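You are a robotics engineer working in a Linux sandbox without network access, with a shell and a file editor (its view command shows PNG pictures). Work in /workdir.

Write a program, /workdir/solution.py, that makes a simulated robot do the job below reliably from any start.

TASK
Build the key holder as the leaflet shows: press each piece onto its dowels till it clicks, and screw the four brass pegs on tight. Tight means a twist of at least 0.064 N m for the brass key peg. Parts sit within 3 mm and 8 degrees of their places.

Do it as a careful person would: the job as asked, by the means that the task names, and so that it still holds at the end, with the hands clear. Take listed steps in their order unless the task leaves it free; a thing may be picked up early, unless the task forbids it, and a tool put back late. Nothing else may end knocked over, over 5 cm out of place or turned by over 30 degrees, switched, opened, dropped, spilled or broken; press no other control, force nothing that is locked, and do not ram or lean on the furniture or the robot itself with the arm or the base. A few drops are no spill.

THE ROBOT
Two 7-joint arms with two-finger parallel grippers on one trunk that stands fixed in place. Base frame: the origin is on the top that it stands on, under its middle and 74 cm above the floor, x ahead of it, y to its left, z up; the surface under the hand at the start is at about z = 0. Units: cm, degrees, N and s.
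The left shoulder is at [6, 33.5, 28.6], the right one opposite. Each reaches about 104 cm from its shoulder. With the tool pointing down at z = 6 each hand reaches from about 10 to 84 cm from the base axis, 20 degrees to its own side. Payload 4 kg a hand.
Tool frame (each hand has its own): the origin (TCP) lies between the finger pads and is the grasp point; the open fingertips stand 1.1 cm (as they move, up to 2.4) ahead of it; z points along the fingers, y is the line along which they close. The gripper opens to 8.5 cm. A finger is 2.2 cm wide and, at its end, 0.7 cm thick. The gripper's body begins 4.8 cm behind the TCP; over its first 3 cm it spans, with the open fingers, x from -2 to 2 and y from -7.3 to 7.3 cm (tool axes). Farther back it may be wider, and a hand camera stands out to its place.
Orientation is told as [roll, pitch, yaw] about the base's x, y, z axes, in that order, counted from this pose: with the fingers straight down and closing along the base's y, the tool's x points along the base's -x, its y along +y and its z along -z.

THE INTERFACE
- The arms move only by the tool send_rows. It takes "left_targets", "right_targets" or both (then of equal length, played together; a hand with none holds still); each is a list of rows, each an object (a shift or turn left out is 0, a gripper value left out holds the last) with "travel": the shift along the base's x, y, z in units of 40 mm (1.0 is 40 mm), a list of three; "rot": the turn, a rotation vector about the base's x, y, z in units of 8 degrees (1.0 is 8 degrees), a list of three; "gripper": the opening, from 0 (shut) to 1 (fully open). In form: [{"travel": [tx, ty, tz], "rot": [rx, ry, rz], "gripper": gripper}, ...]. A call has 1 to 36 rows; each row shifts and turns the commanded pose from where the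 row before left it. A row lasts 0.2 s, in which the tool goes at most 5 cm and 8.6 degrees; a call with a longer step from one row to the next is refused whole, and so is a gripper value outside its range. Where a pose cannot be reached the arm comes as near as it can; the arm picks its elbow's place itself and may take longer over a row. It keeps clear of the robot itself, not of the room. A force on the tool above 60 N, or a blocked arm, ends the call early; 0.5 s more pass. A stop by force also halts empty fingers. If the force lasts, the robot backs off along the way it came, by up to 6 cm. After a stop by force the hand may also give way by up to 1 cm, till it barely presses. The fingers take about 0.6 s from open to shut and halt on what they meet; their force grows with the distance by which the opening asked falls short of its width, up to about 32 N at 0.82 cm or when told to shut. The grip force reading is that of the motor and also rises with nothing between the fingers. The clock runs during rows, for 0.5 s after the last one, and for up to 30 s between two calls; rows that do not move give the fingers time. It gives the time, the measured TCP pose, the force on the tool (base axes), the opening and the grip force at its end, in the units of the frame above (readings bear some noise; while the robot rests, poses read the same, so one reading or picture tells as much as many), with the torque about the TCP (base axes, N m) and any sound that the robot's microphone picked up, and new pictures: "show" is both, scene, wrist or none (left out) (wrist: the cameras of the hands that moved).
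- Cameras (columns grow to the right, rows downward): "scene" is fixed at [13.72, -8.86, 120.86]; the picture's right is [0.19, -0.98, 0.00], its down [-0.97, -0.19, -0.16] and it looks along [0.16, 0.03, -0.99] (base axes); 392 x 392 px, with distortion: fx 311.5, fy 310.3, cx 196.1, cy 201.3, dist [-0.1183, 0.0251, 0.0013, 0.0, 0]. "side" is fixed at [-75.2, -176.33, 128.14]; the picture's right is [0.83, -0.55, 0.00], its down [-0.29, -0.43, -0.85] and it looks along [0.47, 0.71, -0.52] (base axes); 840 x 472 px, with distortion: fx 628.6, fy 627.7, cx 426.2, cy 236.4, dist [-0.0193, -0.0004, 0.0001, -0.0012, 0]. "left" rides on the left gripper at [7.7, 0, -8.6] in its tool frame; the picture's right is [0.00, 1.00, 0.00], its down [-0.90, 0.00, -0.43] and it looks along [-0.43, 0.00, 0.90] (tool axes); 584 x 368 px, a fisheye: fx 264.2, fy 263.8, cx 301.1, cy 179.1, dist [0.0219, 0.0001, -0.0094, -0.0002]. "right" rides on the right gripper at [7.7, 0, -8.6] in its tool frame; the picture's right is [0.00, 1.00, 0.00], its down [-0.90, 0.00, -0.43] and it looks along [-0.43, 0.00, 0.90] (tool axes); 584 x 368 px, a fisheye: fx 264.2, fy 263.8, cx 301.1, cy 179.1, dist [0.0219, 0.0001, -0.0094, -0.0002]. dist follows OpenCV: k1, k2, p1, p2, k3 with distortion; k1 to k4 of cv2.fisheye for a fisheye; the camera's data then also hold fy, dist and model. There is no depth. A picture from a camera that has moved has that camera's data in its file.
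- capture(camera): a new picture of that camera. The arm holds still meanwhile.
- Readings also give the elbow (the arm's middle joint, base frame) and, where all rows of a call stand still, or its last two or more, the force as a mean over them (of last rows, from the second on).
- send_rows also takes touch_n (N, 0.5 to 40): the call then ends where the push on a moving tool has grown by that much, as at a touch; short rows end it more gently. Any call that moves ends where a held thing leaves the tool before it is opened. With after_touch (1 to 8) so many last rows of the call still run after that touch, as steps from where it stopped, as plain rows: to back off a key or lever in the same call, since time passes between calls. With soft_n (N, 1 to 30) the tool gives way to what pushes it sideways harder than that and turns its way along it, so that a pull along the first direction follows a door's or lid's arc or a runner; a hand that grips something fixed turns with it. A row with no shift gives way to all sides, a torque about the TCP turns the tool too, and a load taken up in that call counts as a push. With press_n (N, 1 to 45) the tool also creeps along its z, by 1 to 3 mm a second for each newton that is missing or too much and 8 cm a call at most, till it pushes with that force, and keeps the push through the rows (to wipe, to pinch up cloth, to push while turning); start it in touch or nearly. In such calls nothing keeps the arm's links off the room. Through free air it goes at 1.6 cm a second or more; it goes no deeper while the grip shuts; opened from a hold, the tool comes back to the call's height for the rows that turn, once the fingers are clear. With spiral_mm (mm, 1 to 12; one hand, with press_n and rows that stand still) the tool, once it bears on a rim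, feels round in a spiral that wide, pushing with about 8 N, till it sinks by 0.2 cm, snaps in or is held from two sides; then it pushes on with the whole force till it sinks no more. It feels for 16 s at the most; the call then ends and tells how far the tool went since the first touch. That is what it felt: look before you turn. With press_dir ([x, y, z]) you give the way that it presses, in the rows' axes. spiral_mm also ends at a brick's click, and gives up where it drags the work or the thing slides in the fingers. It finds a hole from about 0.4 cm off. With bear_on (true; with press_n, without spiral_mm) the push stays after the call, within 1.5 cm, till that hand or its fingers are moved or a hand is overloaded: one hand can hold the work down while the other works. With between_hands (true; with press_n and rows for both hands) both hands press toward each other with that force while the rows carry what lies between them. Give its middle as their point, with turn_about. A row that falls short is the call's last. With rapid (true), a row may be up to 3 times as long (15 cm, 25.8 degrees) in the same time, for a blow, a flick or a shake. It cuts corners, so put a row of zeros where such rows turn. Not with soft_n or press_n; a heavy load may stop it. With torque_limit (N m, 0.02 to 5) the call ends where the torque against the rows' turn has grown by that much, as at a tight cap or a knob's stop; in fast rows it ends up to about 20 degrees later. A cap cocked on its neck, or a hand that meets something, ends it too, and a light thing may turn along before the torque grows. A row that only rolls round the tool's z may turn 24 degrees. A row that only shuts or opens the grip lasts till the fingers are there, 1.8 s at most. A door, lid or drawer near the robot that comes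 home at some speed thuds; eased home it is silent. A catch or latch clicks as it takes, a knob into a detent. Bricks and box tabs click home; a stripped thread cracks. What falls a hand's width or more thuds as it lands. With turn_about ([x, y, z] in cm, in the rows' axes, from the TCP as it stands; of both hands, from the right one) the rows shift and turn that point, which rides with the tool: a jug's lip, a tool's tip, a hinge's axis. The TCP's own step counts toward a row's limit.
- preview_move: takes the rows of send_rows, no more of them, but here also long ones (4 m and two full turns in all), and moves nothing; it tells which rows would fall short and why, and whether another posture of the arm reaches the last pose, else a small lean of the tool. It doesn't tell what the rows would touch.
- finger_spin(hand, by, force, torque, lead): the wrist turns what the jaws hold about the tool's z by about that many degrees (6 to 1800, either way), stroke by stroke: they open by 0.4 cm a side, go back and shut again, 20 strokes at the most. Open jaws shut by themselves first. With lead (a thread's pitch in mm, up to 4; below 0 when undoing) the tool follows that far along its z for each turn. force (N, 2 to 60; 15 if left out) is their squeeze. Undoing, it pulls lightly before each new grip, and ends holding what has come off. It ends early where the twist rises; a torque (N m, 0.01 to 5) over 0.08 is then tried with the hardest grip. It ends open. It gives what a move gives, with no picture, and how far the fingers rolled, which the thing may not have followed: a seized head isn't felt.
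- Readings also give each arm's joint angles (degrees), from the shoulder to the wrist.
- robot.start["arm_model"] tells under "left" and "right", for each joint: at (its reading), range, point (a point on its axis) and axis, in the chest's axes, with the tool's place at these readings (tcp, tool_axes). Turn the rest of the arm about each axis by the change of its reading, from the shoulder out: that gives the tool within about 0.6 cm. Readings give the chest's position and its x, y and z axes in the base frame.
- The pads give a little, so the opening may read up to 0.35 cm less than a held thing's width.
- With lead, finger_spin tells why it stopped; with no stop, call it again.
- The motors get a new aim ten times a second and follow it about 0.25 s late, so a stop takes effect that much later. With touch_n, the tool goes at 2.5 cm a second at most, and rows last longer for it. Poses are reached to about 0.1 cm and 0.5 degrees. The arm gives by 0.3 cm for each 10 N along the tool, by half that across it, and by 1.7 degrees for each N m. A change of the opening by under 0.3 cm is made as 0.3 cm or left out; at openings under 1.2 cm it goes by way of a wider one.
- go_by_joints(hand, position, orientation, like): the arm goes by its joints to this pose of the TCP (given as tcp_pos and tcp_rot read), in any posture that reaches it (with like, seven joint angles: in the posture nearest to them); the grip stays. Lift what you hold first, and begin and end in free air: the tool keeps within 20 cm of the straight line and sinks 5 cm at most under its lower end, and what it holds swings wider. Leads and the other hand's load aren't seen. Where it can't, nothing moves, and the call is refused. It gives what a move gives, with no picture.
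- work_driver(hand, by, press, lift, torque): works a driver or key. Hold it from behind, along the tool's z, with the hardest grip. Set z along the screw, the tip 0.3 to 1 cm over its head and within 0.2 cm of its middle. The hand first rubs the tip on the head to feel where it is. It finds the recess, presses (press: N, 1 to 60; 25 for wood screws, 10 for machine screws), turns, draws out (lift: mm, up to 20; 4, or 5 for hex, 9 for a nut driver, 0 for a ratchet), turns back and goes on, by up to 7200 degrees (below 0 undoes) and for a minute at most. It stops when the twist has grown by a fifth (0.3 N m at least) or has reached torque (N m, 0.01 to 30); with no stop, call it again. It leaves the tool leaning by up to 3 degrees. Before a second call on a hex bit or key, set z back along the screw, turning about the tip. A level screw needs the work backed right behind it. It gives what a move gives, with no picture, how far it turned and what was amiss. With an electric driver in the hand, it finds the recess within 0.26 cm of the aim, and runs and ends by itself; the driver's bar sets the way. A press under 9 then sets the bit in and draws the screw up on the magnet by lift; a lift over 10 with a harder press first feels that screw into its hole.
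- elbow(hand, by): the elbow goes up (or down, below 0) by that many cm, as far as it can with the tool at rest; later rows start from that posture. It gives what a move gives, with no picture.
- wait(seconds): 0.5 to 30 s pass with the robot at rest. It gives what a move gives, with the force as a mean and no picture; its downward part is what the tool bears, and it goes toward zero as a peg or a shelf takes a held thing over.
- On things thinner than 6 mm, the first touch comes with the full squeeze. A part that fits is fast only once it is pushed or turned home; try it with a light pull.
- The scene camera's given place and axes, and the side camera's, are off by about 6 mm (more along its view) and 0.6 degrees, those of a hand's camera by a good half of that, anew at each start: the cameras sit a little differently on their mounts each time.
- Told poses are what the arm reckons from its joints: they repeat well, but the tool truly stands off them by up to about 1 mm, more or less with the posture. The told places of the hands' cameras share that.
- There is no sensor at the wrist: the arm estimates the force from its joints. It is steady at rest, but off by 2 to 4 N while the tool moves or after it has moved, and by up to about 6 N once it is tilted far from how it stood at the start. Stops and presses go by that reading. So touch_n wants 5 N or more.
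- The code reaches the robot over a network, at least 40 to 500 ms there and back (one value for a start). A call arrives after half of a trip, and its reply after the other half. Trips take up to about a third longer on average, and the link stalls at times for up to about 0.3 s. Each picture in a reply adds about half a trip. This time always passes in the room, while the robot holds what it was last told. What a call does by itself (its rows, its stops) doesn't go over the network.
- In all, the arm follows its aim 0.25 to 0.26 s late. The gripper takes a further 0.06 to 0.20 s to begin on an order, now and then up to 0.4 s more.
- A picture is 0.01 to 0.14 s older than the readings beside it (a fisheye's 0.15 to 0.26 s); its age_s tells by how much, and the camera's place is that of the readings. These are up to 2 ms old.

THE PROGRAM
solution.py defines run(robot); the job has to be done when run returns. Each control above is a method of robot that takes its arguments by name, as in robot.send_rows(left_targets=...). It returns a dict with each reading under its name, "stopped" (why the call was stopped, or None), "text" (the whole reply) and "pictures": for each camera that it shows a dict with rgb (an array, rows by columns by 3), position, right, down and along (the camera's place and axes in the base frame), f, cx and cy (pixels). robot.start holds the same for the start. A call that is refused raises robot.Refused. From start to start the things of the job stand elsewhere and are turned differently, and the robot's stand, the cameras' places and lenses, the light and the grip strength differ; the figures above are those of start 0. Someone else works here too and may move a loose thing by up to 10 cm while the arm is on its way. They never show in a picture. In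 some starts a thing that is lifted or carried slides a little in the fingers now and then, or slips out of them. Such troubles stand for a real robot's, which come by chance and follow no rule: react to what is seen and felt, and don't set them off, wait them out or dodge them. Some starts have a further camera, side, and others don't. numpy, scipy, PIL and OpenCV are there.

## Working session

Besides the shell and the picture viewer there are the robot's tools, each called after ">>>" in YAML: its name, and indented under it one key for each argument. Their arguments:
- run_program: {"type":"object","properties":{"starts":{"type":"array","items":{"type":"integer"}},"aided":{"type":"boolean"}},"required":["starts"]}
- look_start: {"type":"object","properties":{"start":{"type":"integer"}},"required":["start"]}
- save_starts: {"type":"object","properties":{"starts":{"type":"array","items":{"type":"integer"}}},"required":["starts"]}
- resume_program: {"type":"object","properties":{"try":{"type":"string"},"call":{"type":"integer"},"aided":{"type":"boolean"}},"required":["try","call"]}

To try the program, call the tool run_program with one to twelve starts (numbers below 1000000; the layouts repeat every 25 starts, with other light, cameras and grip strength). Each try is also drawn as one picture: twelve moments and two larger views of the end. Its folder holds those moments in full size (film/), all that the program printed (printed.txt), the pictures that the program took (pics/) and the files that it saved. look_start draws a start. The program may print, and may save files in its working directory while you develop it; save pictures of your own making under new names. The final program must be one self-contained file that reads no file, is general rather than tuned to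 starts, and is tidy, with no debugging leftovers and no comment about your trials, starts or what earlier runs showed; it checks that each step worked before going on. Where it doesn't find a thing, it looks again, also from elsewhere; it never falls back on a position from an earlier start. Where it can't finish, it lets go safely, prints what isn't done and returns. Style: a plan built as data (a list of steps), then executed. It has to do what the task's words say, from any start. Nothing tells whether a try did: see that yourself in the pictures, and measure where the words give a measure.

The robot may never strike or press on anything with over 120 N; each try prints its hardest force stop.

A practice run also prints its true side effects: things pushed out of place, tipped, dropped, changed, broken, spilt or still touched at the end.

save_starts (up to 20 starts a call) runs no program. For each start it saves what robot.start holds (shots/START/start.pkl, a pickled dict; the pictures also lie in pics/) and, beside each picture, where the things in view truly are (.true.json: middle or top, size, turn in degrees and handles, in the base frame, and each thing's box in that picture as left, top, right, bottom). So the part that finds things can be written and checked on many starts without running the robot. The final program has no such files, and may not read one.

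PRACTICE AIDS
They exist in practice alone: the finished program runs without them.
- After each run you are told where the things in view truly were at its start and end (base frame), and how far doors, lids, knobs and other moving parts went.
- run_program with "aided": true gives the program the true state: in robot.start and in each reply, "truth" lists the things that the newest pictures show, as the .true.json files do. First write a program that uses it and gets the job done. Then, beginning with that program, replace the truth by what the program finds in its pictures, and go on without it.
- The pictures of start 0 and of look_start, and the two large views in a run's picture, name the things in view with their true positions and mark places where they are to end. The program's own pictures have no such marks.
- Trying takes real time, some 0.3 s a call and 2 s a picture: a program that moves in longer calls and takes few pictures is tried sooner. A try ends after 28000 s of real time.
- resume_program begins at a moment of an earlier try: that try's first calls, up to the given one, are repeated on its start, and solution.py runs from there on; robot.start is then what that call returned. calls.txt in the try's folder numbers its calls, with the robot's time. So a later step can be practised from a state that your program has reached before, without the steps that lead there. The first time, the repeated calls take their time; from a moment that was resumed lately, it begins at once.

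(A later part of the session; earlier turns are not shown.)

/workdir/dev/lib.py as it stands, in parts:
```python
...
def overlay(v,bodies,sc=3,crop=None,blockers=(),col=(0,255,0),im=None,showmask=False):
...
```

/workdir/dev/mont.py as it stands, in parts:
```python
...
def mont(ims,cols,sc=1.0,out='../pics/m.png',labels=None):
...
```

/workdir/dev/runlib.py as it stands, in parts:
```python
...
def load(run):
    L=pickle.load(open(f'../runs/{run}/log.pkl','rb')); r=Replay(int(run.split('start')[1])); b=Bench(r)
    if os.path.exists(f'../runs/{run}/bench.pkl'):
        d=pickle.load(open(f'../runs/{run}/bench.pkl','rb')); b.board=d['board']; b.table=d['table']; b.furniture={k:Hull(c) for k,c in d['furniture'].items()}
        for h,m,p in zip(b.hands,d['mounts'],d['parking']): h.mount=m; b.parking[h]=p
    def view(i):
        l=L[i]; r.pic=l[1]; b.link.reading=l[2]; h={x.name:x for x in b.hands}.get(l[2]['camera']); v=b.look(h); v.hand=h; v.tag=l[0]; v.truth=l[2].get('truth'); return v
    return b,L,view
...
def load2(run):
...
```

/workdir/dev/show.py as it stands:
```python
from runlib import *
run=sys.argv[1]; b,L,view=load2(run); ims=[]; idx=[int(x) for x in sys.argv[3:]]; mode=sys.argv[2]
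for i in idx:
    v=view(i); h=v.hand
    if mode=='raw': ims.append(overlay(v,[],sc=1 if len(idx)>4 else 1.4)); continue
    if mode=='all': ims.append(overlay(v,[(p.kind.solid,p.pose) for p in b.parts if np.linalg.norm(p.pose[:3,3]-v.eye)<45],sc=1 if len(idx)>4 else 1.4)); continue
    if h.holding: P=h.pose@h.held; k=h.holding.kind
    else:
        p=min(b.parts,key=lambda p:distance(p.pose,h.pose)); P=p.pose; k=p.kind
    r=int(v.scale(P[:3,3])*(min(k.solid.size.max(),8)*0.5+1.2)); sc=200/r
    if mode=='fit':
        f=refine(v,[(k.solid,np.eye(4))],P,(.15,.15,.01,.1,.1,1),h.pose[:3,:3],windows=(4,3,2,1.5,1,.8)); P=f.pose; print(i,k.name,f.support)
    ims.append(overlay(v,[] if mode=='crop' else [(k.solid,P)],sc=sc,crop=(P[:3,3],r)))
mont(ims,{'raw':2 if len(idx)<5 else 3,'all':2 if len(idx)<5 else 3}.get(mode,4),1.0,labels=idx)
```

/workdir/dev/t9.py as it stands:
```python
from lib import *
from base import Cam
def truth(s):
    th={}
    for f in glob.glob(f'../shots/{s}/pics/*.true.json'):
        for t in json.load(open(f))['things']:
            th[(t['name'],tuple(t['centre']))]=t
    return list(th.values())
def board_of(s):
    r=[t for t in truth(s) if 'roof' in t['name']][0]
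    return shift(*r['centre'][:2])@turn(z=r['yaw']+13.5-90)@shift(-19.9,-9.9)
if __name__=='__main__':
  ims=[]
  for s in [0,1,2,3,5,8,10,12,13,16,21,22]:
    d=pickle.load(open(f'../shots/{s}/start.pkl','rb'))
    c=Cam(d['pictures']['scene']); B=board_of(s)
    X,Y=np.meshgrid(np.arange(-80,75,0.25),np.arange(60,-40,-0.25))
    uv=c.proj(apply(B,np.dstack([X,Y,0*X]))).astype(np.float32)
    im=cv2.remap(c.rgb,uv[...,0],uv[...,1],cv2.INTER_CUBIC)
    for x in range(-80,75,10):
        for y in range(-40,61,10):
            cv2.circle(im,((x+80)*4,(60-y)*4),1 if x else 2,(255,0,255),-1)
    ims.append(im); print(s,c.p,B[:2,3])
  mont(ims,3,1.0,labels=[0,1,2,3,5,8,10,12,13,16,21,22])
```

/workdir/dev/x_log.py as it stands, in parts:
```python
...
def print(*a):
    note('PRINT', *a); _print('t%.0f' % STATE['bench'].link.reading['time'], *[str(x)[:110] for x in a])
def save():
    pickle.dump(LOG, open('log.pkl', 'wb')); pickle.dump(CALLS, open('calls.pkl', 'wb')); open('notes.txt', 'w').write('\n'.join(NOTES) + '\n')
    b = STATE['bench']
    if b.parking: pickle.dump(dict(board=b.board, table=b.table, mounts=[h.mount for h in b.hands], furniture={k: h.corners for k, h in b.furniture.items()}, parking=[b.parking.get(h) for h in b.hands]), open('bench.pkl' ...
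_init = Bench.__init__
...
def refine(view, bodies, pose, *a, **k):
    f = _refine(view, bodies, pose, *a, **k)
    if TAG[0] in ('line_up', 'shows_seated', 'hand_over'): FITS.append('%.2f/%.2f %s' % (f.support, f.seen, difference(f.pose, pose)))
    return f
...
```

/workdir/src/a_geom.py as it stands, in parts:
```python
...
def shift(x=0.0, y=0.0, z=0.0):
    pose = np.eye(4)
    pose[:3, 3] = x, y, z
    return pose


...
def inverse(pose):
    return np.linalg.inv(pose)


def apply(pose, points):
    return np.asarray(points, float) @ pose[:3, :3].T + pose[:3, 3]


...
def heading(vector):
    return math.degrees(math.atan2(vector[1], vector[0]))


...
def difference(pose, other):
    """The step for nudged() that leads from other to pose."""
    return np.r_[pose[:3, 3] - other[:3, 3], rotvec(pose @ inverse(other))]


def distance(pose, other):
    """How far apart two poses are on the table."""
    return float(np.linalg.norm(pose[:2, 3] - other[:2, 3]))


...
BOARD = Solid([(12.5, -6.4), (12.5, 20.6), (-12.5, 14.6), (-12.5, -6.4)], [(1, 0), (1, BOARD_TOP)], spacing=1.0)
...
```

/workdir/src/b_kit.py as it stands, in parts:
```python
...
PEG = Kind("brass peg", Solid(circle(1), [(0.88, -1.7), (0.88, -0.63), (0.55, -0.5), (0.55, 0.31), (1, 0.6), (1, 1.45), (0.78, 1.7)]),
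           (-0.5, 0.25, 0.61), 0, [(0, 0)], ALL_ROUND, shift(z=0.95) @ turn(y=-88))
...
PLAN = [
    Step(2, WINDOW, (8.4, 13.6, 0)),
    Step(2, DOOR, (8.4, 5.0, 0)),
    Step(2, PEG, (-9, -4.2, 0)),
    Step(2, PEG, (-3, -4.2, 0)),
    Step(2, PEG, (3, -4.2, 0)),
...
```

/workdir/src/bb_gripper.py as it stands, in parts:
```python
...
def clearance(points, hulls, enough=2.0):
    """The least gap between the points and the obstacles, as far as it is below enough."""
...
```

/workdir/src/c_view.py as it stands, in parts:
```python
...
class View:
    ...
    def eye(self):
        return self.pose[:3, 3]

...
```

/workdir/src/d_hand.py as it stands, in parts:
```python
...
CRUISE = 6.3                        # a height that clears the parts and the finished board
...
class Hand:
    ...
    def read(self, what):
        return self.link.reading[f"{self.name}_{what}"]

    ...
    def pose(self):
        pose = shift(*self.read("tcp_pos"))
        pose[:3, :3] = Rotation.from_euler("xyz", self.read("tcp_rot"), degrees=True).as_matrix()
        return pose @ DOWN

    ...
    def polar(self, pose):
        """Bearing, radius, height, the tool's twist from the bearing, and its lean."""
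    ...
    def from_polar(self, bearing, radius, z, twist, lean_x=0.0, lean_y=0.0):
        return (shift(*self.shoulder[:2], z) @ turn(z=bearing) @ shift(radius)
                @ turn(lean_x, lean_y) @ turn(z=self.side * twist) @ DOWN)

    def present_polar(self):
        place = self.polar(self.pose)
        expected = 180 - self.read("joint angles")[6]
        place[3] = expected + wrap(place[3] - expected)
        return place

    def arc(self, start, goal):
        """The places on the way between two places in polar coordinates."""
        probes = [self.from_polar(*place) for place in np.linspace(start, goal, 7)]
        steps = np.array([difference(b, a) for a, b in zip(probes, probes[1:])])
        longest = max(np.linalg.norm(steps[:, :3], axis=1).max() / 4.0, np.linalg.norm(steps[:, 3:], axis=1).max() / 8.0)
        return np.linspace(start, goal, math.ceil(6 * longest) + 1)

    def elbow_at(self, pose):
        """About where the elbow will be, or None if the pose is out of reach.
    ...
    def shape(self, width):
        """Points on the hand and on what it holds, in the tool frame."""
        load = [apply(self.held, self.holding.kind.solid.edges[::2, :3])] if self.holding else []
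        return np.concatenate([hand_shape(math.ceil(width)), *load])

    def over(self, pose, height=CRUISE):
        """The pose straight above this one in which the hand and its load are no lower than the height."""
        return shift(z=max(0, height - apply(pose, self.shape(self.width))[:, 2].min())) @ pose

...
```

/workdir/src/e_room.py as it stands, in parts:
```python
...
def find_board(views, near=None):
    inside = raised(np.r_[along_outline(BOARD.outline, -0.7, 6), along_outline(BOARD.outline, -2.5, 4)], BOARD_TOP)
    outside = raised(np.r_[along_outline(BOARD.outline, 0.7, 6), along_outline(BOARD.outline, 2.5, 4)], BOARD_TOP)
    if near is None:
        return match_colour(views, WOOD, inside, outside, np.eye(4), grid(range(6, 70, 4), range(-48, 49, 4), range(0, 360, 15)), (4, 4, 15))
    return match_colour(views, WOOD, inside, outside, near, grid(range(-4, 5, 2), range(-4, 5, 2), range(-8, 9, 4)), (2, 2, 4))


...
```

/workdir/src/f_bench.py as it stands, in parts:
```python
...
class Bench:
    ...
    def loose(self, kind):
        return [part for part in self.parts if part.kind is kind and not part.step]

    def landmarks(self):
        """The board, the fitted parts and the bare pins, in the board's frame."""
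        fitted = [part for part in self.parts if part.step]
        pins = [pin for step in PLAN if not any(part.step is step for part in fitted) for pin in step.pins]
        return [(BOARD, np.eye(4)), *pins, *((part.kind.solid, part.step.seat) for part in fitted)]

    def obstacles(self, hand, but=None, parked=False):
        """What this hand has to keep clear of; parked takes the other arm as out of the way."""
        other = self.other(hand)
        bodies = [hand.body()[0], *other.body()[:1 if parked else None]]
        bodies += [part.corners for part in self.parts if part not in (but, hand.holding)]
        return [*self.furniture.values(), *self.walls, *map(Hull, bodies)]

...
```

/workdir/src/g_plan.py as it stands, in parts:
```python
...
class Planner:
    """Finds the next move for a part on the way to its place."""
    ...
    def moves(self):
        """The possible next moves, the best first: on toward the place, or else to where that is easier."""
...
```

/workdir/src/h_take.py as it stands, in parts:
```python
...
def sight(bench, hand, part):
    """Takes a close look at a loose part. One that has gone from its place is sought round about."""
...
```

View /workdir/runs/013_start4/film.png

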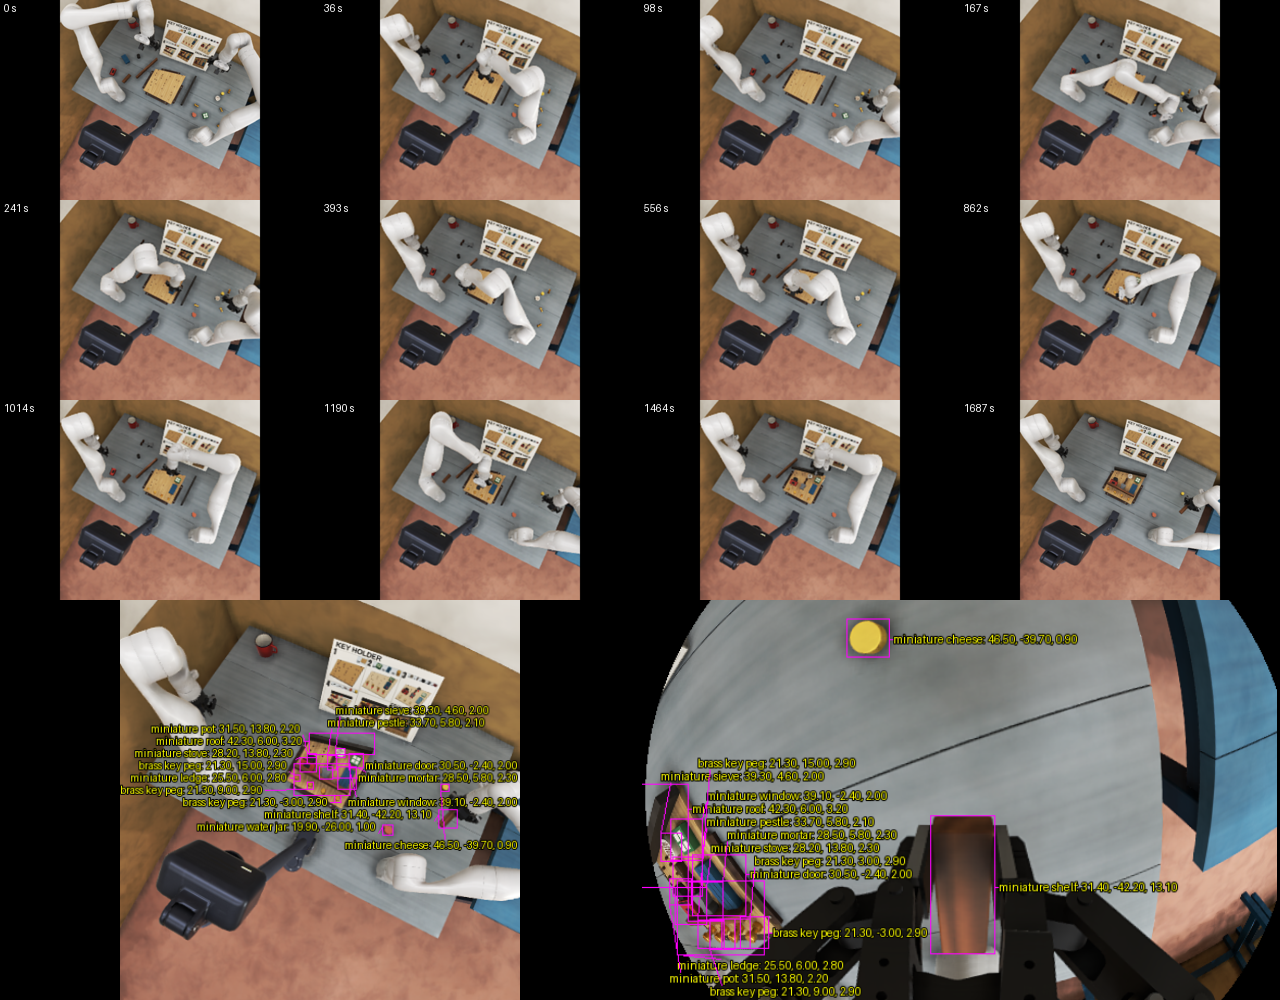

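```bash
cd /workdir/dev; cat > t43.py <<'EOF'
from runlib import *
run=sys.argv[1]; C=pickle.load(open(f'../runs/{run}/calls.pkl','rb')); b,L,view=load(run)
print({h:b.link.reading['arm_model'][h]['range'] for h in('right',)})
h=b.hands[sys.argv[2]=='right']; last=None
for i in range(int(sys.argv[3]),int(sys.argv[4])):
    r=C[i][3]
    if 'left_tcp_pos' in r:
        b.link.reading=r; q=np.array(h.read('joint angles'))
        if last is None or np.abs(q-last).max()>float(sys.argv[5]): print(i,C[i][0],'%.0f'%r['time'],h.polar(h.pose).round(0),q.round(0),(np.array(h.read('elbow'))).round(0), None if h.elbow_at(h.pose) is None else h.elbow_at(h.pose).round(0)); last=q
EOF
python t43.py 013_start4 right 0 809 25; grep -v "no hand can get" ../runs/013_start1/notes.txt | cut -c1-200 | sed 's/  */ /g' | tail -22; cat ../runs/013_start3/notes.txt | cut -c1-200
```

```text
{'right': [[-175.0, 175.0], [-126.0, 126.0], [-175.0, 175.0], [2.0, 145.0], [-175.0, 175.0], [-117.0, 117.0], [-175.0, 175.0]]}
4 get_bearings 8 [-20.  30.  15. 180.  -0.  -0.] [-26.  13.  -7. 126.   2.  41.  -2.] [ 14. -38.  70.] [ 14. -39.  69.]
17 get_bearings 29 [ 57.  46.  15. 110.   0.  -0.] [ 28.  38. -45.  96.  31.  59.  43.] [ 29. -21.  62.] [ 26. -20.  63.]
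20 get_bearings 32 [ 57.  47.  15. 180.   0.   0.] [ 38.  34. -28.  95.  18.  55. -15.] [ 24. -19.  64.] [ 20. -17.  65.]
23 get_bearings 36 [ 57.  46.  15. 250.  -0.   0.] [ 52.  31.  -8.  96.   5.  53. -75.] [ 20. -16.  65.] [ 14. -12.  64.]
26 survey 42 [-20.  30.  15. 180.   0.   0.] [-19.  13.   2. 126.  -1.  41.   2.] [ 15. -37.  70.] [ 14. -39.  69.]
37 survey 66 [-15.  38.  24. 270.  -0.   0.] [ -4.  14.  13. 104.  -4.  63. -86.] [ 16. -34.  69.] [ 18. -29.  69.]
40 survey 72 [ 75.  48.  24. 180.  -0.   0.] [ 52.  32. -38.  84.  20.  72. -17.] [ 20. -16.  65.] [ 13. -15.  66.]
43 survey 78 [-20.  30.  15. 180.   0.  -0.] [-23.  13.  -3. 126.   1.  41.  -1.] [ 14. -37.  70.] [ 14. -39.  69.]
65 survey 121 [-45.  30.  16. 270.   0.  -0.] [-26.  12.  23. 126.  -7.  44. -82.] [ 14. -37.  70.] [ 18. -34.  69.]
68  143 [ -6.  18.   7. 221.  15.  17.] [-27.  27.  -6. 137. -11.  37. -16.] [ 22. -42.  66.] [ 24. -38.  66.]
137  255 [ 24.  24.   7. 115. -18.   8.] [ 22.  30. -28. 133.  40.  44.   6.] [ 26. -26.  65.] [ 28. -28.  64.]
143 set_down 269 [  5.  43.  10. 215. -39. -55.] [  93.   91.   73.  142.   20.  -23. -119.] [ 4.  9. 27.] [30. -7. 51.]
149  283 [  4.  45.   9. 184.  -0.  -0.] [-20.  41. -37. 103.  33.  47. -33.] [ 31. -43.  61.] [ 30. -34.  63.]
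157 lower 296 [ 72.  50.  11. 117.  -0.  -0.] [ 39.  56. -64.  90.  53.  68.  22.] [ 33. -12.  53.] [ 22. -11.  60.]
172 screw_on 323 [ 72.  50.   6. 237.   0.  -0.] [ 62.  44. -16.  93.  15.  45. -69.] [20. -7. 59.] [12. -5. 59.]
173 screw_on 327 [ 72.  50.   6. 117.  -0.   0.] [ 46.  52. -45.  92.  44.  54.  28.] [ 29. -10.  55.] [23. -8. 58.]
174 screw_on 335 [ 73.  50.   6. 237.   0.   0.] [ 68.  43.  -7.  93.   7.  44. -63.] [17. -6. 59.] [12. -5. 59.]
175 screw_on 339 [ 72.  50.   6. 117.   0.   0.] [ 50.  50. -38.  92.  36.  51.  34.] [27. -9. 56.] [24. -8. 58.]
176 screw_on 347 [ 73.  50.   6. 238.   0.  -0.] [ 71.  43.  -3.  93.   2.  44. -59.] [16. -6. 59.] [12. -5. 59.]
177 screw_on 351 [ 72.  50.   6. 117.  -0.   0.] [ 52.  49. -34.  92.  33.  50.  37.] [26. -9. 57.] [24. -8. 58.]
178 screw_on 359 [ 72.  50.   6. 237.  -0.   0.] [ 72.  43.  -1.  93.   1.  44. -58.] [16. -6. 59.] [12. -5. 59.]
179 screw_on 362 [ 72.  50.   6. 117.  -0.   0.] [ 53.  48. -32.  92.  32.  49.  38.] [25. -9. 57.] [24. -8. 58.]
180 screw_on 370 [ 72.  50.   6. 237.   0.   0.] [ 72.  43.  -1.  93.   0.  44. -57.] [16. -6. 59.] [12. -5. 59.]
181 screw_on 374 [ 72.  50.   6. 117.   0.   0.] [ 52.  48. -32.  92.  31.  49.  38.] [25. -9. 57.] [24. -8. 58.]
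182 screw_on 382 [ 72.  50.   6. 237.   0.   0.] [ 72.  43.  -1.  93.  -0.  44. -57.] [16. -6. 59.] [12. -5. 59.]
183 screw_on 386 [ 72.  50.   6. 117.   0.   0.] [ 52.  48. -32.  93.  31.  49.  38.] [25. -9. 57.] [24. -8. 58.]
184 screw_on 393 [ 72.  50.   6. 237.   0.  -0.] [ 72.  43.  -0.  93.  -0.  43. -57.] [15. -6. 59.] [12. -5. 59.]
185 screw_on 397 [ 72.  50.   5. 117.  -0.   0.] [ 53.  48. -32.  93.  31.  48.  38.] [25. -9. 57.] [23. -8. 58.]
186 screw_on 405 [ 72.  50.   5. 237.   0.   0.] [ 72.  43.   0.  93.  -1.  44. -56.] [15. -6. 59.] [12. -5. 59.]
187 screw_on 409 [ 72.  50.   5. 116.   0.   0.] [ 53.  48. -32.  92.  31.  49.  38.] [25. -9. 57.] [24. -8. 58.]
188 screw_on 417 [ 72.  50.   6. 237.   0.   0.] [ 72.  43.   0.  93.  -1.  44. -56.] [15. -6. 59.] [12. -5. 59.]
189 screw_on 420 [ 72.  50.   6. 117.   0.   0.] [ 53.  48. -31.  93.  31.  48.  38.] [25. -9. 57.] [24. -8. 58.]
194  440 [-19.  31.   9. 109. -19.   7.] [ -4.  29.  -2. 122.  25.  44.  34.] [ 26. -35.  65.] [ 26. -45.  63.]
200 set_down 454 [ 11.  38.  10. 228. -50. -45.] [ 104.   80.   63.  138.   45.    4. -150.] [-3.  8. 35.] [21. -1. 52.]
206  468 [  9.  39.   9. 181.   0.   0.] [-16.  35. -35. 114.  30.  40. -30.] [ 29. -40.  63.] [ 27. -33.  65.]
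212 lower 479 [ 70.  45.  11. 115.  -0.   0.] [ 33.  50. -62. 102.  50.  61.  22.] [ 33. -16.  56.] [ 23. -15.  62.]
227 screw_on 510 [ 70.  45.   6. 235.  -1.   0.] [ 62.  39. -13. 105.  15.  38. -69.] [ 19. -10.  61.] [12. -8. 62.]
228 screw_on 514 [ 70.  45.   6. 115.  -2.   0.] [ 43.  47. -44. 104.  45.  49.  25.] [ 29. -13.  58.] [ 24. -12.  60.]
229 screw_on 522 [ 70.  45.   6. 235.  -2.   0.] [ 67.  38.  -6. 105.   9.  38. -64.] [17. -9. 62.] [11. -7. 62.]
230 screw_on 525 [ 70.  45.   6. 114.  -1.   1.] [ 46.  45. -38. 104.  39.  46.  31.] [ 27. -12.  59.] [ 24. -12.  60.]
231 screw_on 534 [ 70.  45.   6. 235.  -1.   1.] [ 69.  38.  -2. 105.   4.  38. -59.] [16. -9. 62.] [11. -7. 62.]
232 screw_on 537 [ 70.  45.   6. 114.  -1.   0.] [ 48.  44. -34. 104.  36.  44.  33.] [ 26. -12.  59.] [ 24. -12.  60.]
233 screw_on 545 [ 70.  45.   6. 235.  -1.   0.] [ 71.  38.   0. 105.   2.  37. -56.] [15. -9. 62.] [12. -7. 62.]
234 screw_on 549 [ 70.  44.   6. 114.  -1.  -0.] [ 49.  43. -32. 105.  34.  42.  35.] [ 25. -12.  60.] [ 24. -12.  60.]
235 screw_on 556 [ 70.  45.   6. 235.  -1.   0.] [ 71.  38.   0. 106.   1.  37. -56.] [15. -9. 62.] [12. -8. 62.]
236 screw_on 560 [ 70.  45.   6. 114.  -1.   0.] [ 50.  43. -32. 104.  34.  43.  35.] [ 25. -12.  60.] [ 24. -12.  60.]
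237 screw_on 568 [ 70.  45.   6. 235.  -1.   0.] [ 71.  38.   0. 105.   1.  37. -56.] [15. -9. 62.] [12. -8. 62.]
238 screw_on 572 [ 70.  45.   6. 114.  -1.  -0.] [ 50.  43. -32. 105.  34.  42.  35.] [ 25. -12.  60.] [ 24. -12.  60.]
239 screw_on 580 [ 70.  45.   6. 235.  -1.   0.] [ 71.  38.   1. 105.   1.  37. -57.] [15. -9. 62.] [11. -7. 62.]
240 screw_on 583 [ 70.  45.   5. 114.  -2.   0.] [ 50.  43. -32. 104.  34.  43.  35.] [ 25. -12.  60.] [ 24. -11.  60.]
241 screw_on 591 [ 70.  45.   5. 235.  -1.   0.] [ 71.  38.   1. 105.   1.  37. -56.] [15. -8. 62.] [11. -7. 62.]
242 screw_on 595 [ 70.  45.   5. 114.  -1.  -0.] [ 50.  43. -31. 105.  34.  42.  35.] [ 25. -12.  60.] [ 24. -12.  60.]
243 screw_on 610 [ 70.  45.   5. 175.  -1.   0.] [ 60.  40. -16. 105.  18.  38. -11.] [ 20. -10.  61.] [ 18. -10.  61.]
247  620 [-43.  21.   9. 176.  -1.  12.] [-31.  21.  14. 137.  -7.  35.  12.] [ 19. -41.  68.] [ 15. -46.  68.]
253 set_down 629 [-29.  37.   9. 160.  -4.  11.] [-22.  33.   7. 108.   0.  51.  18.] [ 27. -42.  64.] [ 24. -48.  63.]
259  644 [-14.  45.   9. 345.   5. -19.] [  3.  30.  29. 124. -68.  22. -97.] [ 27. -33.  65.] [ 31. -25.  61.]
262 take 649 [-15.  45.   3. 345.   5. -19.] [ -5.  38.  19. 126. -96.  18. -68.] [ 32. -36.  61.] [ 36. -26.  57.]
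265 set_down 656 [ -2.  49.  10. 207. -31. -61.] [ 28.  57.   2. 139. -51. -77. -15.] [ 38. -17.  51.] [ 38. -17.  51.]
271  669 [ -4.  51.   9. 176.   0.  -0.] [ 25.  48.  49.  93. -41.  58.  38.] [ 35. -20.  56.] [ 33. -38.  60.]
278 lower 682 [ 67.  39.  11. 127.   0.  -0.] [ 82.  28.  22. 114. -16.  40.  69.] [  9. -13.  66.] [ 22. -19.  65.]
293 screw_on 708 [ 67.  39.   6. 247.  -0.  -1.] [ 89.  35.  30. 118. -30.  34. -37.] [ 7. -8. 63.] [ 10. -10.  64.]
294 screw_on 711 [ 67.  39.   6. 126.  -1.  -1.] [ 64.  33.  -4. 117.   5.  29.  48.] [ 16. -13.  64.] [ 24. -15.  63.]
295 screw_on 720 [ 67.  39.   6. 247.  -0.  -1.] [ 81.  34.  19. 117. -20.  31. -48.] [ 10. -10.  64.] [ 10. -10.  64.]
296 screw_on 723 [ 67.  39.   6. 126.  -0.  -0.] [ 56.  34. -16. 116.  18.  31.  37.] [ 20. -14.  64.] [ 24. -15.  62.]
297 screw_on 731 [ 67.  39.   6. 247.  -0.  -0.] [ 76.  33.  12. 117. -12.  31. -55.] [ 12. -11.  64.] [ 10. -10.  63.]
298 screw_on 735 [ 67.  39.   6. 127.  -0.  -0.] [ 51.  35. -22. 116.  24.  32.  31.] [ 22. -15.  63.] [ 24. -15.  62.]
299 screw_on 743 [ 67.  39.   6. 247.  -0.  -0.] [ 73.  33.   8. 117.  -9.  30. -59.] [ 13. -11.  64.] [ 10. -10.  64.]
300 screw_on 746 [ 67.  39.   6. 126.  -0.  -1.] [ 49.  36. -24. 117.  28.  32.  27.] [ 22. -15.  63.] [ 24. -15.  62.]
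301 screw_on 754 [ 67.  39.   6. 247.  -0.  -0.] [ 73.  33.   8. 117.  -8.  30. -60.] [ 13. -11.  64.] [ 10. -10.  63.]
302 screw_on 758 [ 67.  39.   6. 126.  -0.  -1.] [ 49.  36. -25. 116.  28.  33.  27.] [ 23. -15.  63.] [ 24. -15.  62.]
303 screw_on 766 [ 67.  39.   6. 247.  -0.  -1.] [ 73.  33.   8. 117.  -8.  30. -60.] [ 13. -11.  64.] [ 10. -10.  63.]
304 screw_on 770 [ 67.  39.   6. 126.  -0.  -1.] [ 49.  36. -25. 117.  29.  33.  26.] [ 23. -15.  63.] [ 24. -15.  62.]
305 screw_on 777 [ 67.  39.   6. 247.  -0.  -0.] [ 73.  33.   7. 117.  -7.  30. -60.] [ 13. -11.  64.] [ 10. -10.  63.]
306 screw_on 781 [ 67.  39.   6. 127.   0.  -1.] [ 48.  36. -26. 116.  29.  33.  26.] [ 23. -15.  63.] [ 24. -15.  62.]
307 screw_on 789 [ 67.  39.   6. 247.  -0.  -1.] [ 72.  33.   7. 117.  -7.  30. -60.] [ 13. -11.  64.] [ 10. -10.  63.]
308 screw_on 793 [ 67.  39.   6. 127.  -0.  -0.] [ 48.  36. -26. 116.  29.  33.  26.] [ 23. -15.  63.] [ 24. -15.  62.]
309 screw_on 808 [ 67.  39.   6. 189.  -0.  -0.] [ 60.  34.  -9. 116.  11.  30. -19.] [ 18. -13.  64.] [ 17. -13.  64.]
313  819 [-30.  36.   9. 339.   7. -19.] [-22.  22.  21. 140. -84.  18. -67.] [ 21. -40.  68.] [ 29. -31.  64.]
316 take 824 [-30.  36.   3. 340.   7. -19.] [ -17.   36.   28.  142. -117.   29.  -36.] [ 30. -41.  62.] [ 35. -35.  59.]
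321 set_down 832 [-27.  36.  10. 222. -46. -50.] [ 28.  59.   3. 143. -86. -65. -24.] [ 38. -17.  50.] [ 38. -15.  50.]
327  846 [-29.  37.   9. 176.   0.  -0.] [ -64.   38.  -49.  118. -137.  -43.  143.] [ 17. -56.  62.] [ 21. -46.  66.]
334 lower 859 [ 63.  34.  11. 123.   0.  -0.] [  13.   55.  -83.  122. -118.  -67.  172.] [ 39. -26.  53.] [ 22. -23.  66.]
349 screw_on 888 [ 63.  34.   6. 242.   0.  -0.] [  27.   40.  -50.  126. -127.  -38.   65.] [ 30. -21.  61.] [ 12. -13.  65.]
350 screw_on 892 [ 63.  34.   6. 122.   0.  -1.] [  16.   56.  -74.  126. -111.  -58.  170.] [ 40. -24.  52.] [ 25. -19.  64.]
351 screw_on 900 [ 63.  34.   6. 242.   0.  -1.] [  28.   40.  -50.  126. -128.  -38.   66.] [ 30. -21.  61.] [ 11. -13.  65.]
352 screw_on 903 [ 62.  34.   6. 122.   0.  -1.] [  17.   56.  -73.  126. -111.  -58.  170.] [ 39. -24.  53.] [ 25. -19.  64.]
353 screw_on 911 [ 63.  34.   6. 242.   0.  -1.] [  28.   40.  -49.  126. -127.  -37.   65.] [ 30. -21.  61.] [ 11. -13.  65.]
354 screw_on 915 [ 63.  33.   6. 122.   1.  -1.] [  16.   56.  -73.  126. -111.  -58.  170.] [ 39. -24.  53.] [ 25. -19.  64.]
355 screw_on 923 [ 63.  33.   6. 243.   0.  -1.] [  28.   40.  -49.  126. -128.  -37.   65.] [ 30. -21.  61.] [ 11. -13.  65.]
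356 screw_on 926 [ 62.  34.   6. 122.   1.  -1.] [  16.   56.  -73.  126. -111.  -57.  170.] [ 39. -24.  53.] [ 25. -19.  64.]
357 screw_on 934 [ 63.  34.   6. 242.   0.  -1.] [  28.   40.  -49.  126. -128.  -37.   66.] [ 30. -21.  61.] [ 11. -13.  65.]
358 screw_on 938 [ 62.  34.   6. 121.   0.  -1.] [  17.   56.  -72.  126. -111.  -57.  170.] [ 39. -24.  53.] [ 25. -19.  64.]
359 screw_on 946 [ 63.  34.   6. 242.   1.  -1.] [  28.   40.  -49.  126. -128.  -37.   66.] [ 30. -21.  61.] [ 12. -13.  65.]
360 screw_on 950 [ 62.  34.   6. 121.   1.  -1.] [  17.   56.  -72.  126. -111.  -57.  170.] [ 39. -24.  53.] [ 25. -19.  64.]
361 screw_on 958 [ 63.  34.   6. 242.   0.  -1.] [  28.   40.  -48.  126. -128.  -37.   66.] [ 30. -21.  61.] [ 12. -13.  65.]
362 screw_on 961 [ 63.  33.   6. 122.   0.  -0.] [  17.   56.  -72.  125. -111.  -58.  170.] [ 39. -24.  53.] [ 25. -19.  64.]
363 screw_on 969 [ 63.  34.   6. 242.   0.  -0.] [  29.   40.  -48.  126. -128.  -37.   66.] [ 30. -21.  61.] [ 11. -13.  65.]
364 screw_on 973 [ 62.  34.   6. 121.   0.  -0.] [  17.   56.  -72.  125. -111.  -58.  170.] [ 39. -24.  53.] [ 25. -19.  64.]
365 screw_on 981 [ 63.  34.   6. 242.   0.  -0.] [  29.   40.  -48.  126. -127.  -37.   66.] [ 30. -21.  61.] [ 12. -13.  65.]
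366 screw_on 985 [ 62.  33.   6. 122.   0.  -0.] [  17.   56.  -72.  126. -111.  -57.  170.] [ 39. -24.  53.] [ 25. -19.  64.]
371  1003 [ -8.  35.   9. 155.  -0.  -0.] [ -49.   44.  -63.  120. -127.  -50.  152.] [ 24. -55.  59.] [ 24. -42.  66.]
377 lower 1014 [ 48.  50.   9. 228.  -0.  -0.] [  20.   51.  -51.   91. -135.  -60.   96.] [ 37. -23.  55.] [ 22. -11.  61.]
393  1036 [-20.  30.  15. 180.  -0.  -0.] [ -71.   29.  -69.  125. -144.  -50.  140.] [ 11. -52.  66.] [ 14. -39.  69.]
421 search 1083 [ -0.  48.  24. 180.   0.   0.] [ -36.   42.  -66.   83. -142.  -80.  148.] [ 28. -50.  60.] [ 25. -36.  66.]
424 search 1088 [ 75.  38.  24. 180.   0.   0.] [  24.   37.  -81.  102. -142.  -75.  141.] [ 29. -24.  63.] [ 11. -24.  69.]
427 search 1091 [ 75.  58.  24. 180.   0.  -0.] [  50.   54.  -67.   60. -132.  -91.  152.] [28. -8. 54.] [15. -7. 61.]
430  1099 [-20.  30.  15. 180.  -0.   0.] [ -70.   28.  -67.  124. -146.  -50.  142.] [ 12. -51.  66.] [ 14. -39.  69.]
576  1324 [ 29.  39.   7. 210.   0.   0.] [  -6.   44.  -52.  115. -131.  -46.  104.] [ 34. -37.  59.] [ 25. -22.  65.]
591 set_down 1334 [ 23.  43.  11. 174.  -0.  -0.] [ -15.   48.  -64.  105. -130.  -61.  141.] [ 36. -42.  57.] [ 27. -28.  65.]
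597  1346 [-20.  30.  15. 180.   0.  -0.] [ -72.   29.  -70.  125. -144.  -50.  140.] [ 11. -52.  66.] [ 14. -39.  69.]
619  1390 [ 19.  42.   9. 216.   0.   0.] [ -14.   44.  -52.  108. -135.  -51.  103.] [ 34. -41.  59.] [ 27. -25.  64.]
627 lower 1400 [ 43.  51.  11. 299.   0.   0.] [  22.   44.  -36.   88. -151.  -57.   38.] [ 33. -23.  59.] [19. -8. 60.]
660 set_down 1471 [ 22.  43.  11. 189.   0.   0.] [ -18.   50.  -66.  105. -129.  -63.  125.] [ 36. -43.  56.] [ 26. -27.  65.]
666  1482 [-20.  30.  15. 180.  -0.  -0.] [ -74.   35.  -77.  125. -137.  -55.  132.] [ 11. -56.  63.] [ 14. -39.  69.]
706  1556 [ 23.  38.   9. 220.   0.   0.] [ -16.   45.  -59.  115. -130.  -51.   92.] [ 34. -42.  59.] [ 24. -24.  65.]
722 set_down 1567 [ 23.  39.  11. 189.   0.   0.] [ -20.   46.  -68.  113. -128.  -59.  121.] [ 34. -44.  58.] [ 24. -28.  66.]
728  1578 [-20.  30.  15. 180.  -0.   0.] [ -74.   36.  -78.  124. -137.  -56.  131.] [ 11. -56.  63.] [ 14. -39.  69.]
775  1663 [ 75.  70.   8. 267.   0.   0.] [  65.   74.  -52.   30. -131.  -87.   80.] [24.  3. 41.] [14.  5. 44.]
796 hand_over 1674 [ 36.  43.  12. 156.  41.  18.] [ -18.   90.  -98.   81. -134.  -93.  172.] [ 46. -47.  29.] [ 39. -29.  55.]
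808  1687 [-20.  30.  15. 180.  -0.  -0.] [ -69.   70. -109.  125. -117.  -94.  100.] [ 18. -70.  44.] [ 14. -39.  69.]
 213 c108 p24 line_up held [-0.14 -0.09 0. -0. 0. -0.79] miss [ 0.06 0.02 1.2 -0.22 -0.06 0.86]
 213 c108 p24 fits ['0.93/0.77', '0.94/0.77', '0.63/0.74', '0.94/0.77', '0.26/0.74', '0.57/0.75', '0.86/0.72']
 226 c118 p24 lower h0.06 F [0.4, 0.4, 0.9]
 230 c119 p24 HEARD snap
 230 c119 p24 press {'press_n': 14, 'spiral_mm': 2.5} went [-0.02 -0.03 0.14] 0.10 F [0.9, 0.6, 0.2] ): SANK
 230 c119 p24 engage True
 232 c122 p25 seated True 0.87/1.00 [-0.05 -0. 0.01 0. -0. -0.2 ]
 238 c125 p26 sight brass peg True [-0.21 -0.12 -0. ]
 238 c125 p26 take brass peg set down right at [ 13.87 -18.58 0.95] r18 t156 l20 w2.00 -> [ 53.5 -35.91 1.7 ] t210 c8.5
 245 c128 p26 grip w2.00 F26
 245 c128 p26 PRINT Trying again, as the right hand finds no free way.
 259 c135 p26 set down
 262 c138 p27 sight brass peg True [ 0.03 -0.24 -0.03]
 262 c138 p27 take brass peg set down right at [ 14.5 -18.25 0.95] r18 t210 l20 w2.00 -> [ 53.5 -35.91 1.7 ] t211 c11.9
 270 c141 p27 grip w2.00 F26
 270 c141 p27 PRINT Trying again, as the right hand finds no free way.
 282 c148 p27 set down
 294 c153 p28 sight brass peg True [ 0.2 0.12 -0.03]
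 294 c153 p28 take brass peg set down left at [ 14.66 -17.88 0.95] r51 t286 l20 w2.00 -> [ 53.5 -35.91 1.7 ] t172 c11.2
 302 c156 p28 grip w2.00 F26
 316 c162 p28 set down
 316 c162 p28 PRINT Stopping, as the brass peg could not be fitted.
  28 c20 p8 PRINT Stopping, as the left camera does not make out the board.
```

```bash
cd /workdir/dev; sed -i "s/        for h,m,p in zip(b.hands,d\['mounts'\],d\['parking'\]): h.mount=m; b.parking\[h\]=p/        for h,m,p in zip(b.hands,d['mounts'],d['parking']): h.mount=m; b.parking[h]=p; h.board=b.board\n        b.walls=[Hull(c) for c in d.get('walls',[])]/" runlib.py
sed -i "s/table=b.table, mounts/table=b.table, walls=[w.corners for w in b.walls], boards=[h.board for h in b.hands], mounts/" x_log.py
cat > t44.py <<'EOF'
from runlib import *
C=pickle.load(open('../runs/013_start1/calls.pkl','rb'))
b,L,view=load2('013_start1'); v=view(25); h=b.hands[1]
p=min(b.loose(PEG),key=lambda p:distance(p.pose,h.pose)); sight(b,h,p)
m=next(Planner(b,p,PLAN[2]).moves()); print(m.target[:3,3],h.polar(m.target@m.grip))
def why(h,goal):
    start,end=h.present_polar(),h.polar(goal); print(start,end)
    points,hulls=h.shape(h.width),b.obstacles(h)
    for height, ring in ((CRUISE, None), (CRUISE, 34), (CRUISE, 44), (12.5, None), (12.5, 44), (29, 44)):
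        stops = [start, end] if ring is None else [start, *[[p[0], ring, *p[2:]] for p in (start, end)], end]
        places = np.concatenate([h.arc(a, b) for a, b in zip(stops, stops[1:])])
        poses = [shift(z=max(0, height - apply(pose, points)[:, 2].min())) @ pose for pose in (h.from_polar(*place) for place in places)]
        print(height,ring,''.join('x' if h.elbow_at(q) is None else '.' for q in poses),np.round([clearance(apply(q,points),hulls) for q in poses],1).min())
b.link.reading=C[127][3]; h.holding=p; h.held=inverse(m.grip)
why(h,h.over(m.target@m.grip))
b.link.reading=C[161][3]; h.holding=None; h=b.hands[0]; why(h,b.parking[h]); print(h.read('joint angles'),h.read('elbow'),h.elbow_at(h.pose))
EOF
python t44.py; python - <<'EOF'
import pickle
C=pickle.load(open('/workdir/runs/013_start3/calls.pkl','rb'))
print([(c[1][:7],c[2].get('camera')) for c in C])
EOF
python show.py 013_start3 raw 0 3 4 5 6 7
```

```text
[ 53.505 -35.914   1.7  ] [ -2.343  45.93    3.283 210.277 -34.285 -58.724]
[ 63.622  17.781   2.93  156.022  -8.087  18.183] [ -2.343  45.93    9.583 210.277 -34.285 -58.724]
6.3 None ..........xxxxxxx.. 2.0
6.3 34 .................xxxxxxxxxxx. 2.0
6.3 44 .........................xxx. 2.0
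12.5 None ..xxxxxxxx....xxxx. 2.0
12.5 44 .........................xxx. 2.0
29 44 xxx.............xxxxxxxxxxxx. 2.0
[-55.215  81.894   8.51  172.319  -8.974 -67.607] [ 40.  30.  15. 180.   0.   0.]
6.3 None .................................... -7.3
6.3 34 ........xxxxxxxxxxxxxxxx......... -4.4
6.3 44 ........xxxxxxxxxxx................. 2.0
12.5 None .................................... -5.7
12.5 44 ........xxxxxxxxxxx................. 2.0
29 44 .........xxxxxxxxxxxxxxxxxx......xxx 2.0
[36.2, 67.8, -26.3, 85.4, 8.3, -34.7, 21.7] [37.69, 10.61, 44.8] [32.225  5.668 46.974]
[('capture', 'scene'), ('capture', 'left'), ('capture', 'right'), ('preview', None), ('send_ro', None), ('preview', None), ('send_ro', None), ('capture', 'left'), ('preview', None), ('send_ro', None), ('capture', 'left'), ('preview', None), ('send_ro', None), ('capture', 'left'), ('preview', None), ('send_ro', None), ('capture', 'left'), ('preview', None), ('send_ro', None), ('capture', 'left'), ('preview', None), ('send_ro', None), ('preview', None), ('send_ro', None)]
```

View /workdir/pics/m.png

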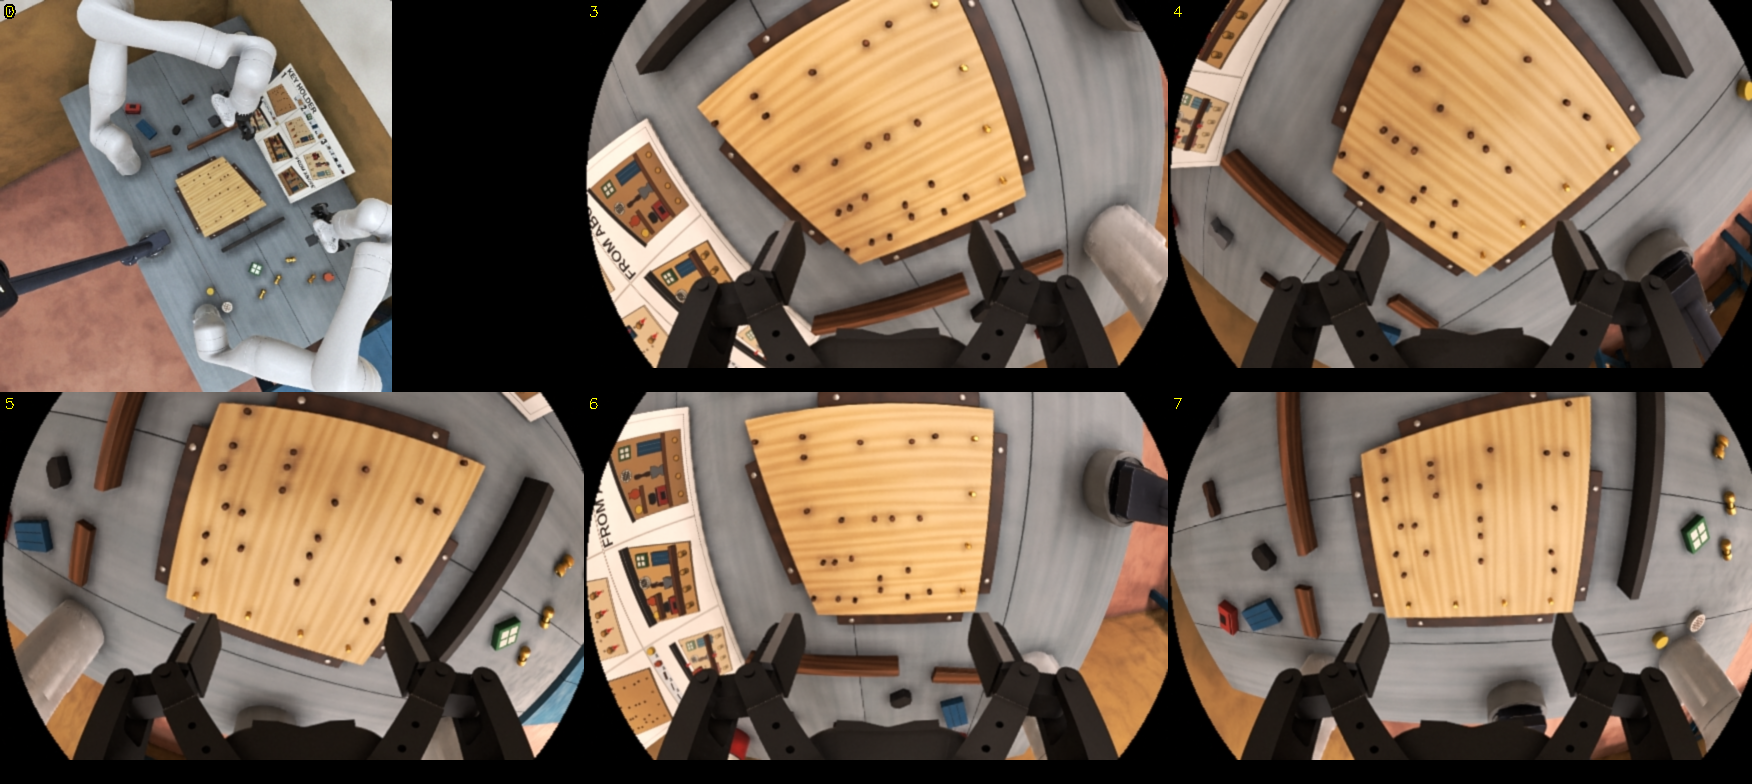

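```bash
cd /workdir/dev; cat > t45.py <<'EOF'
from runlib import *
import t9
b,L,view=load('013_start3')
V=[view(i) for i in range(3)]; b.board,c=find_board(V); print(c,b.board[:2,3],heading(b.board[:3,0]),t9.board_of(3)[:2,3]); ims=[]
for i in range(3,8):
    v=view(i); P,c=find_board([v],b.board); f1=refine(v,[(BOARD,np.eye(4))],P,(1,1,1,1,1,2),windows=(5,4,3,2,1.5))
    f=refine(v,b.landmarks(),f1.pose,(.3,.3,.3,1,1,1)); print(i,round(c,2),difference(P,b.board),'%.2f %.2f'%(f1.support,f.support),difference(f.pose,b.board))
    ims.append(overlay(v,[(s,f.pose@p) for s,p in b.landmarks()],sc=1.4))
mont(ims[:2],2,1.0)
EOF
python t45.py
```

```text
0.7958203574671643 [24.75  7.  ] -90.00000000000001 [25.774  5.986]
3 0.54 [ 1.625 -0.75   0.     0.     0.     0.   ] 0.55 0.43 [ 1.3   -0.736  0.221 -4.514  1.784  1.653]
4 0.57 [ 1.25  -0.875  0.     0.     0.     0.75 ] 0.64 0.46 [ 1.188 -0.627 -0.059 -4.383  3.648  3.14 ]
5 0.64 [ 1.125 -1.     0.     0.     0.     0.5  ] 0.53 0.43 [ 0.694 -0.773 -0.402  0.662  0.578 -0.418]
6 0.62 [ 0.5    0.125  0.     0.     0.    -0.25 ] 0.64 0.48 [ 1.17  -0.238  0.067  2.575  4.763 -0.885]
7 0.72 [ 0.5   -0.875  0.     0.     0.     0.25 ] 0.97 0.89 [ 0.12  -0.922 -1.099 -0.064  0.102  0.001]
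```

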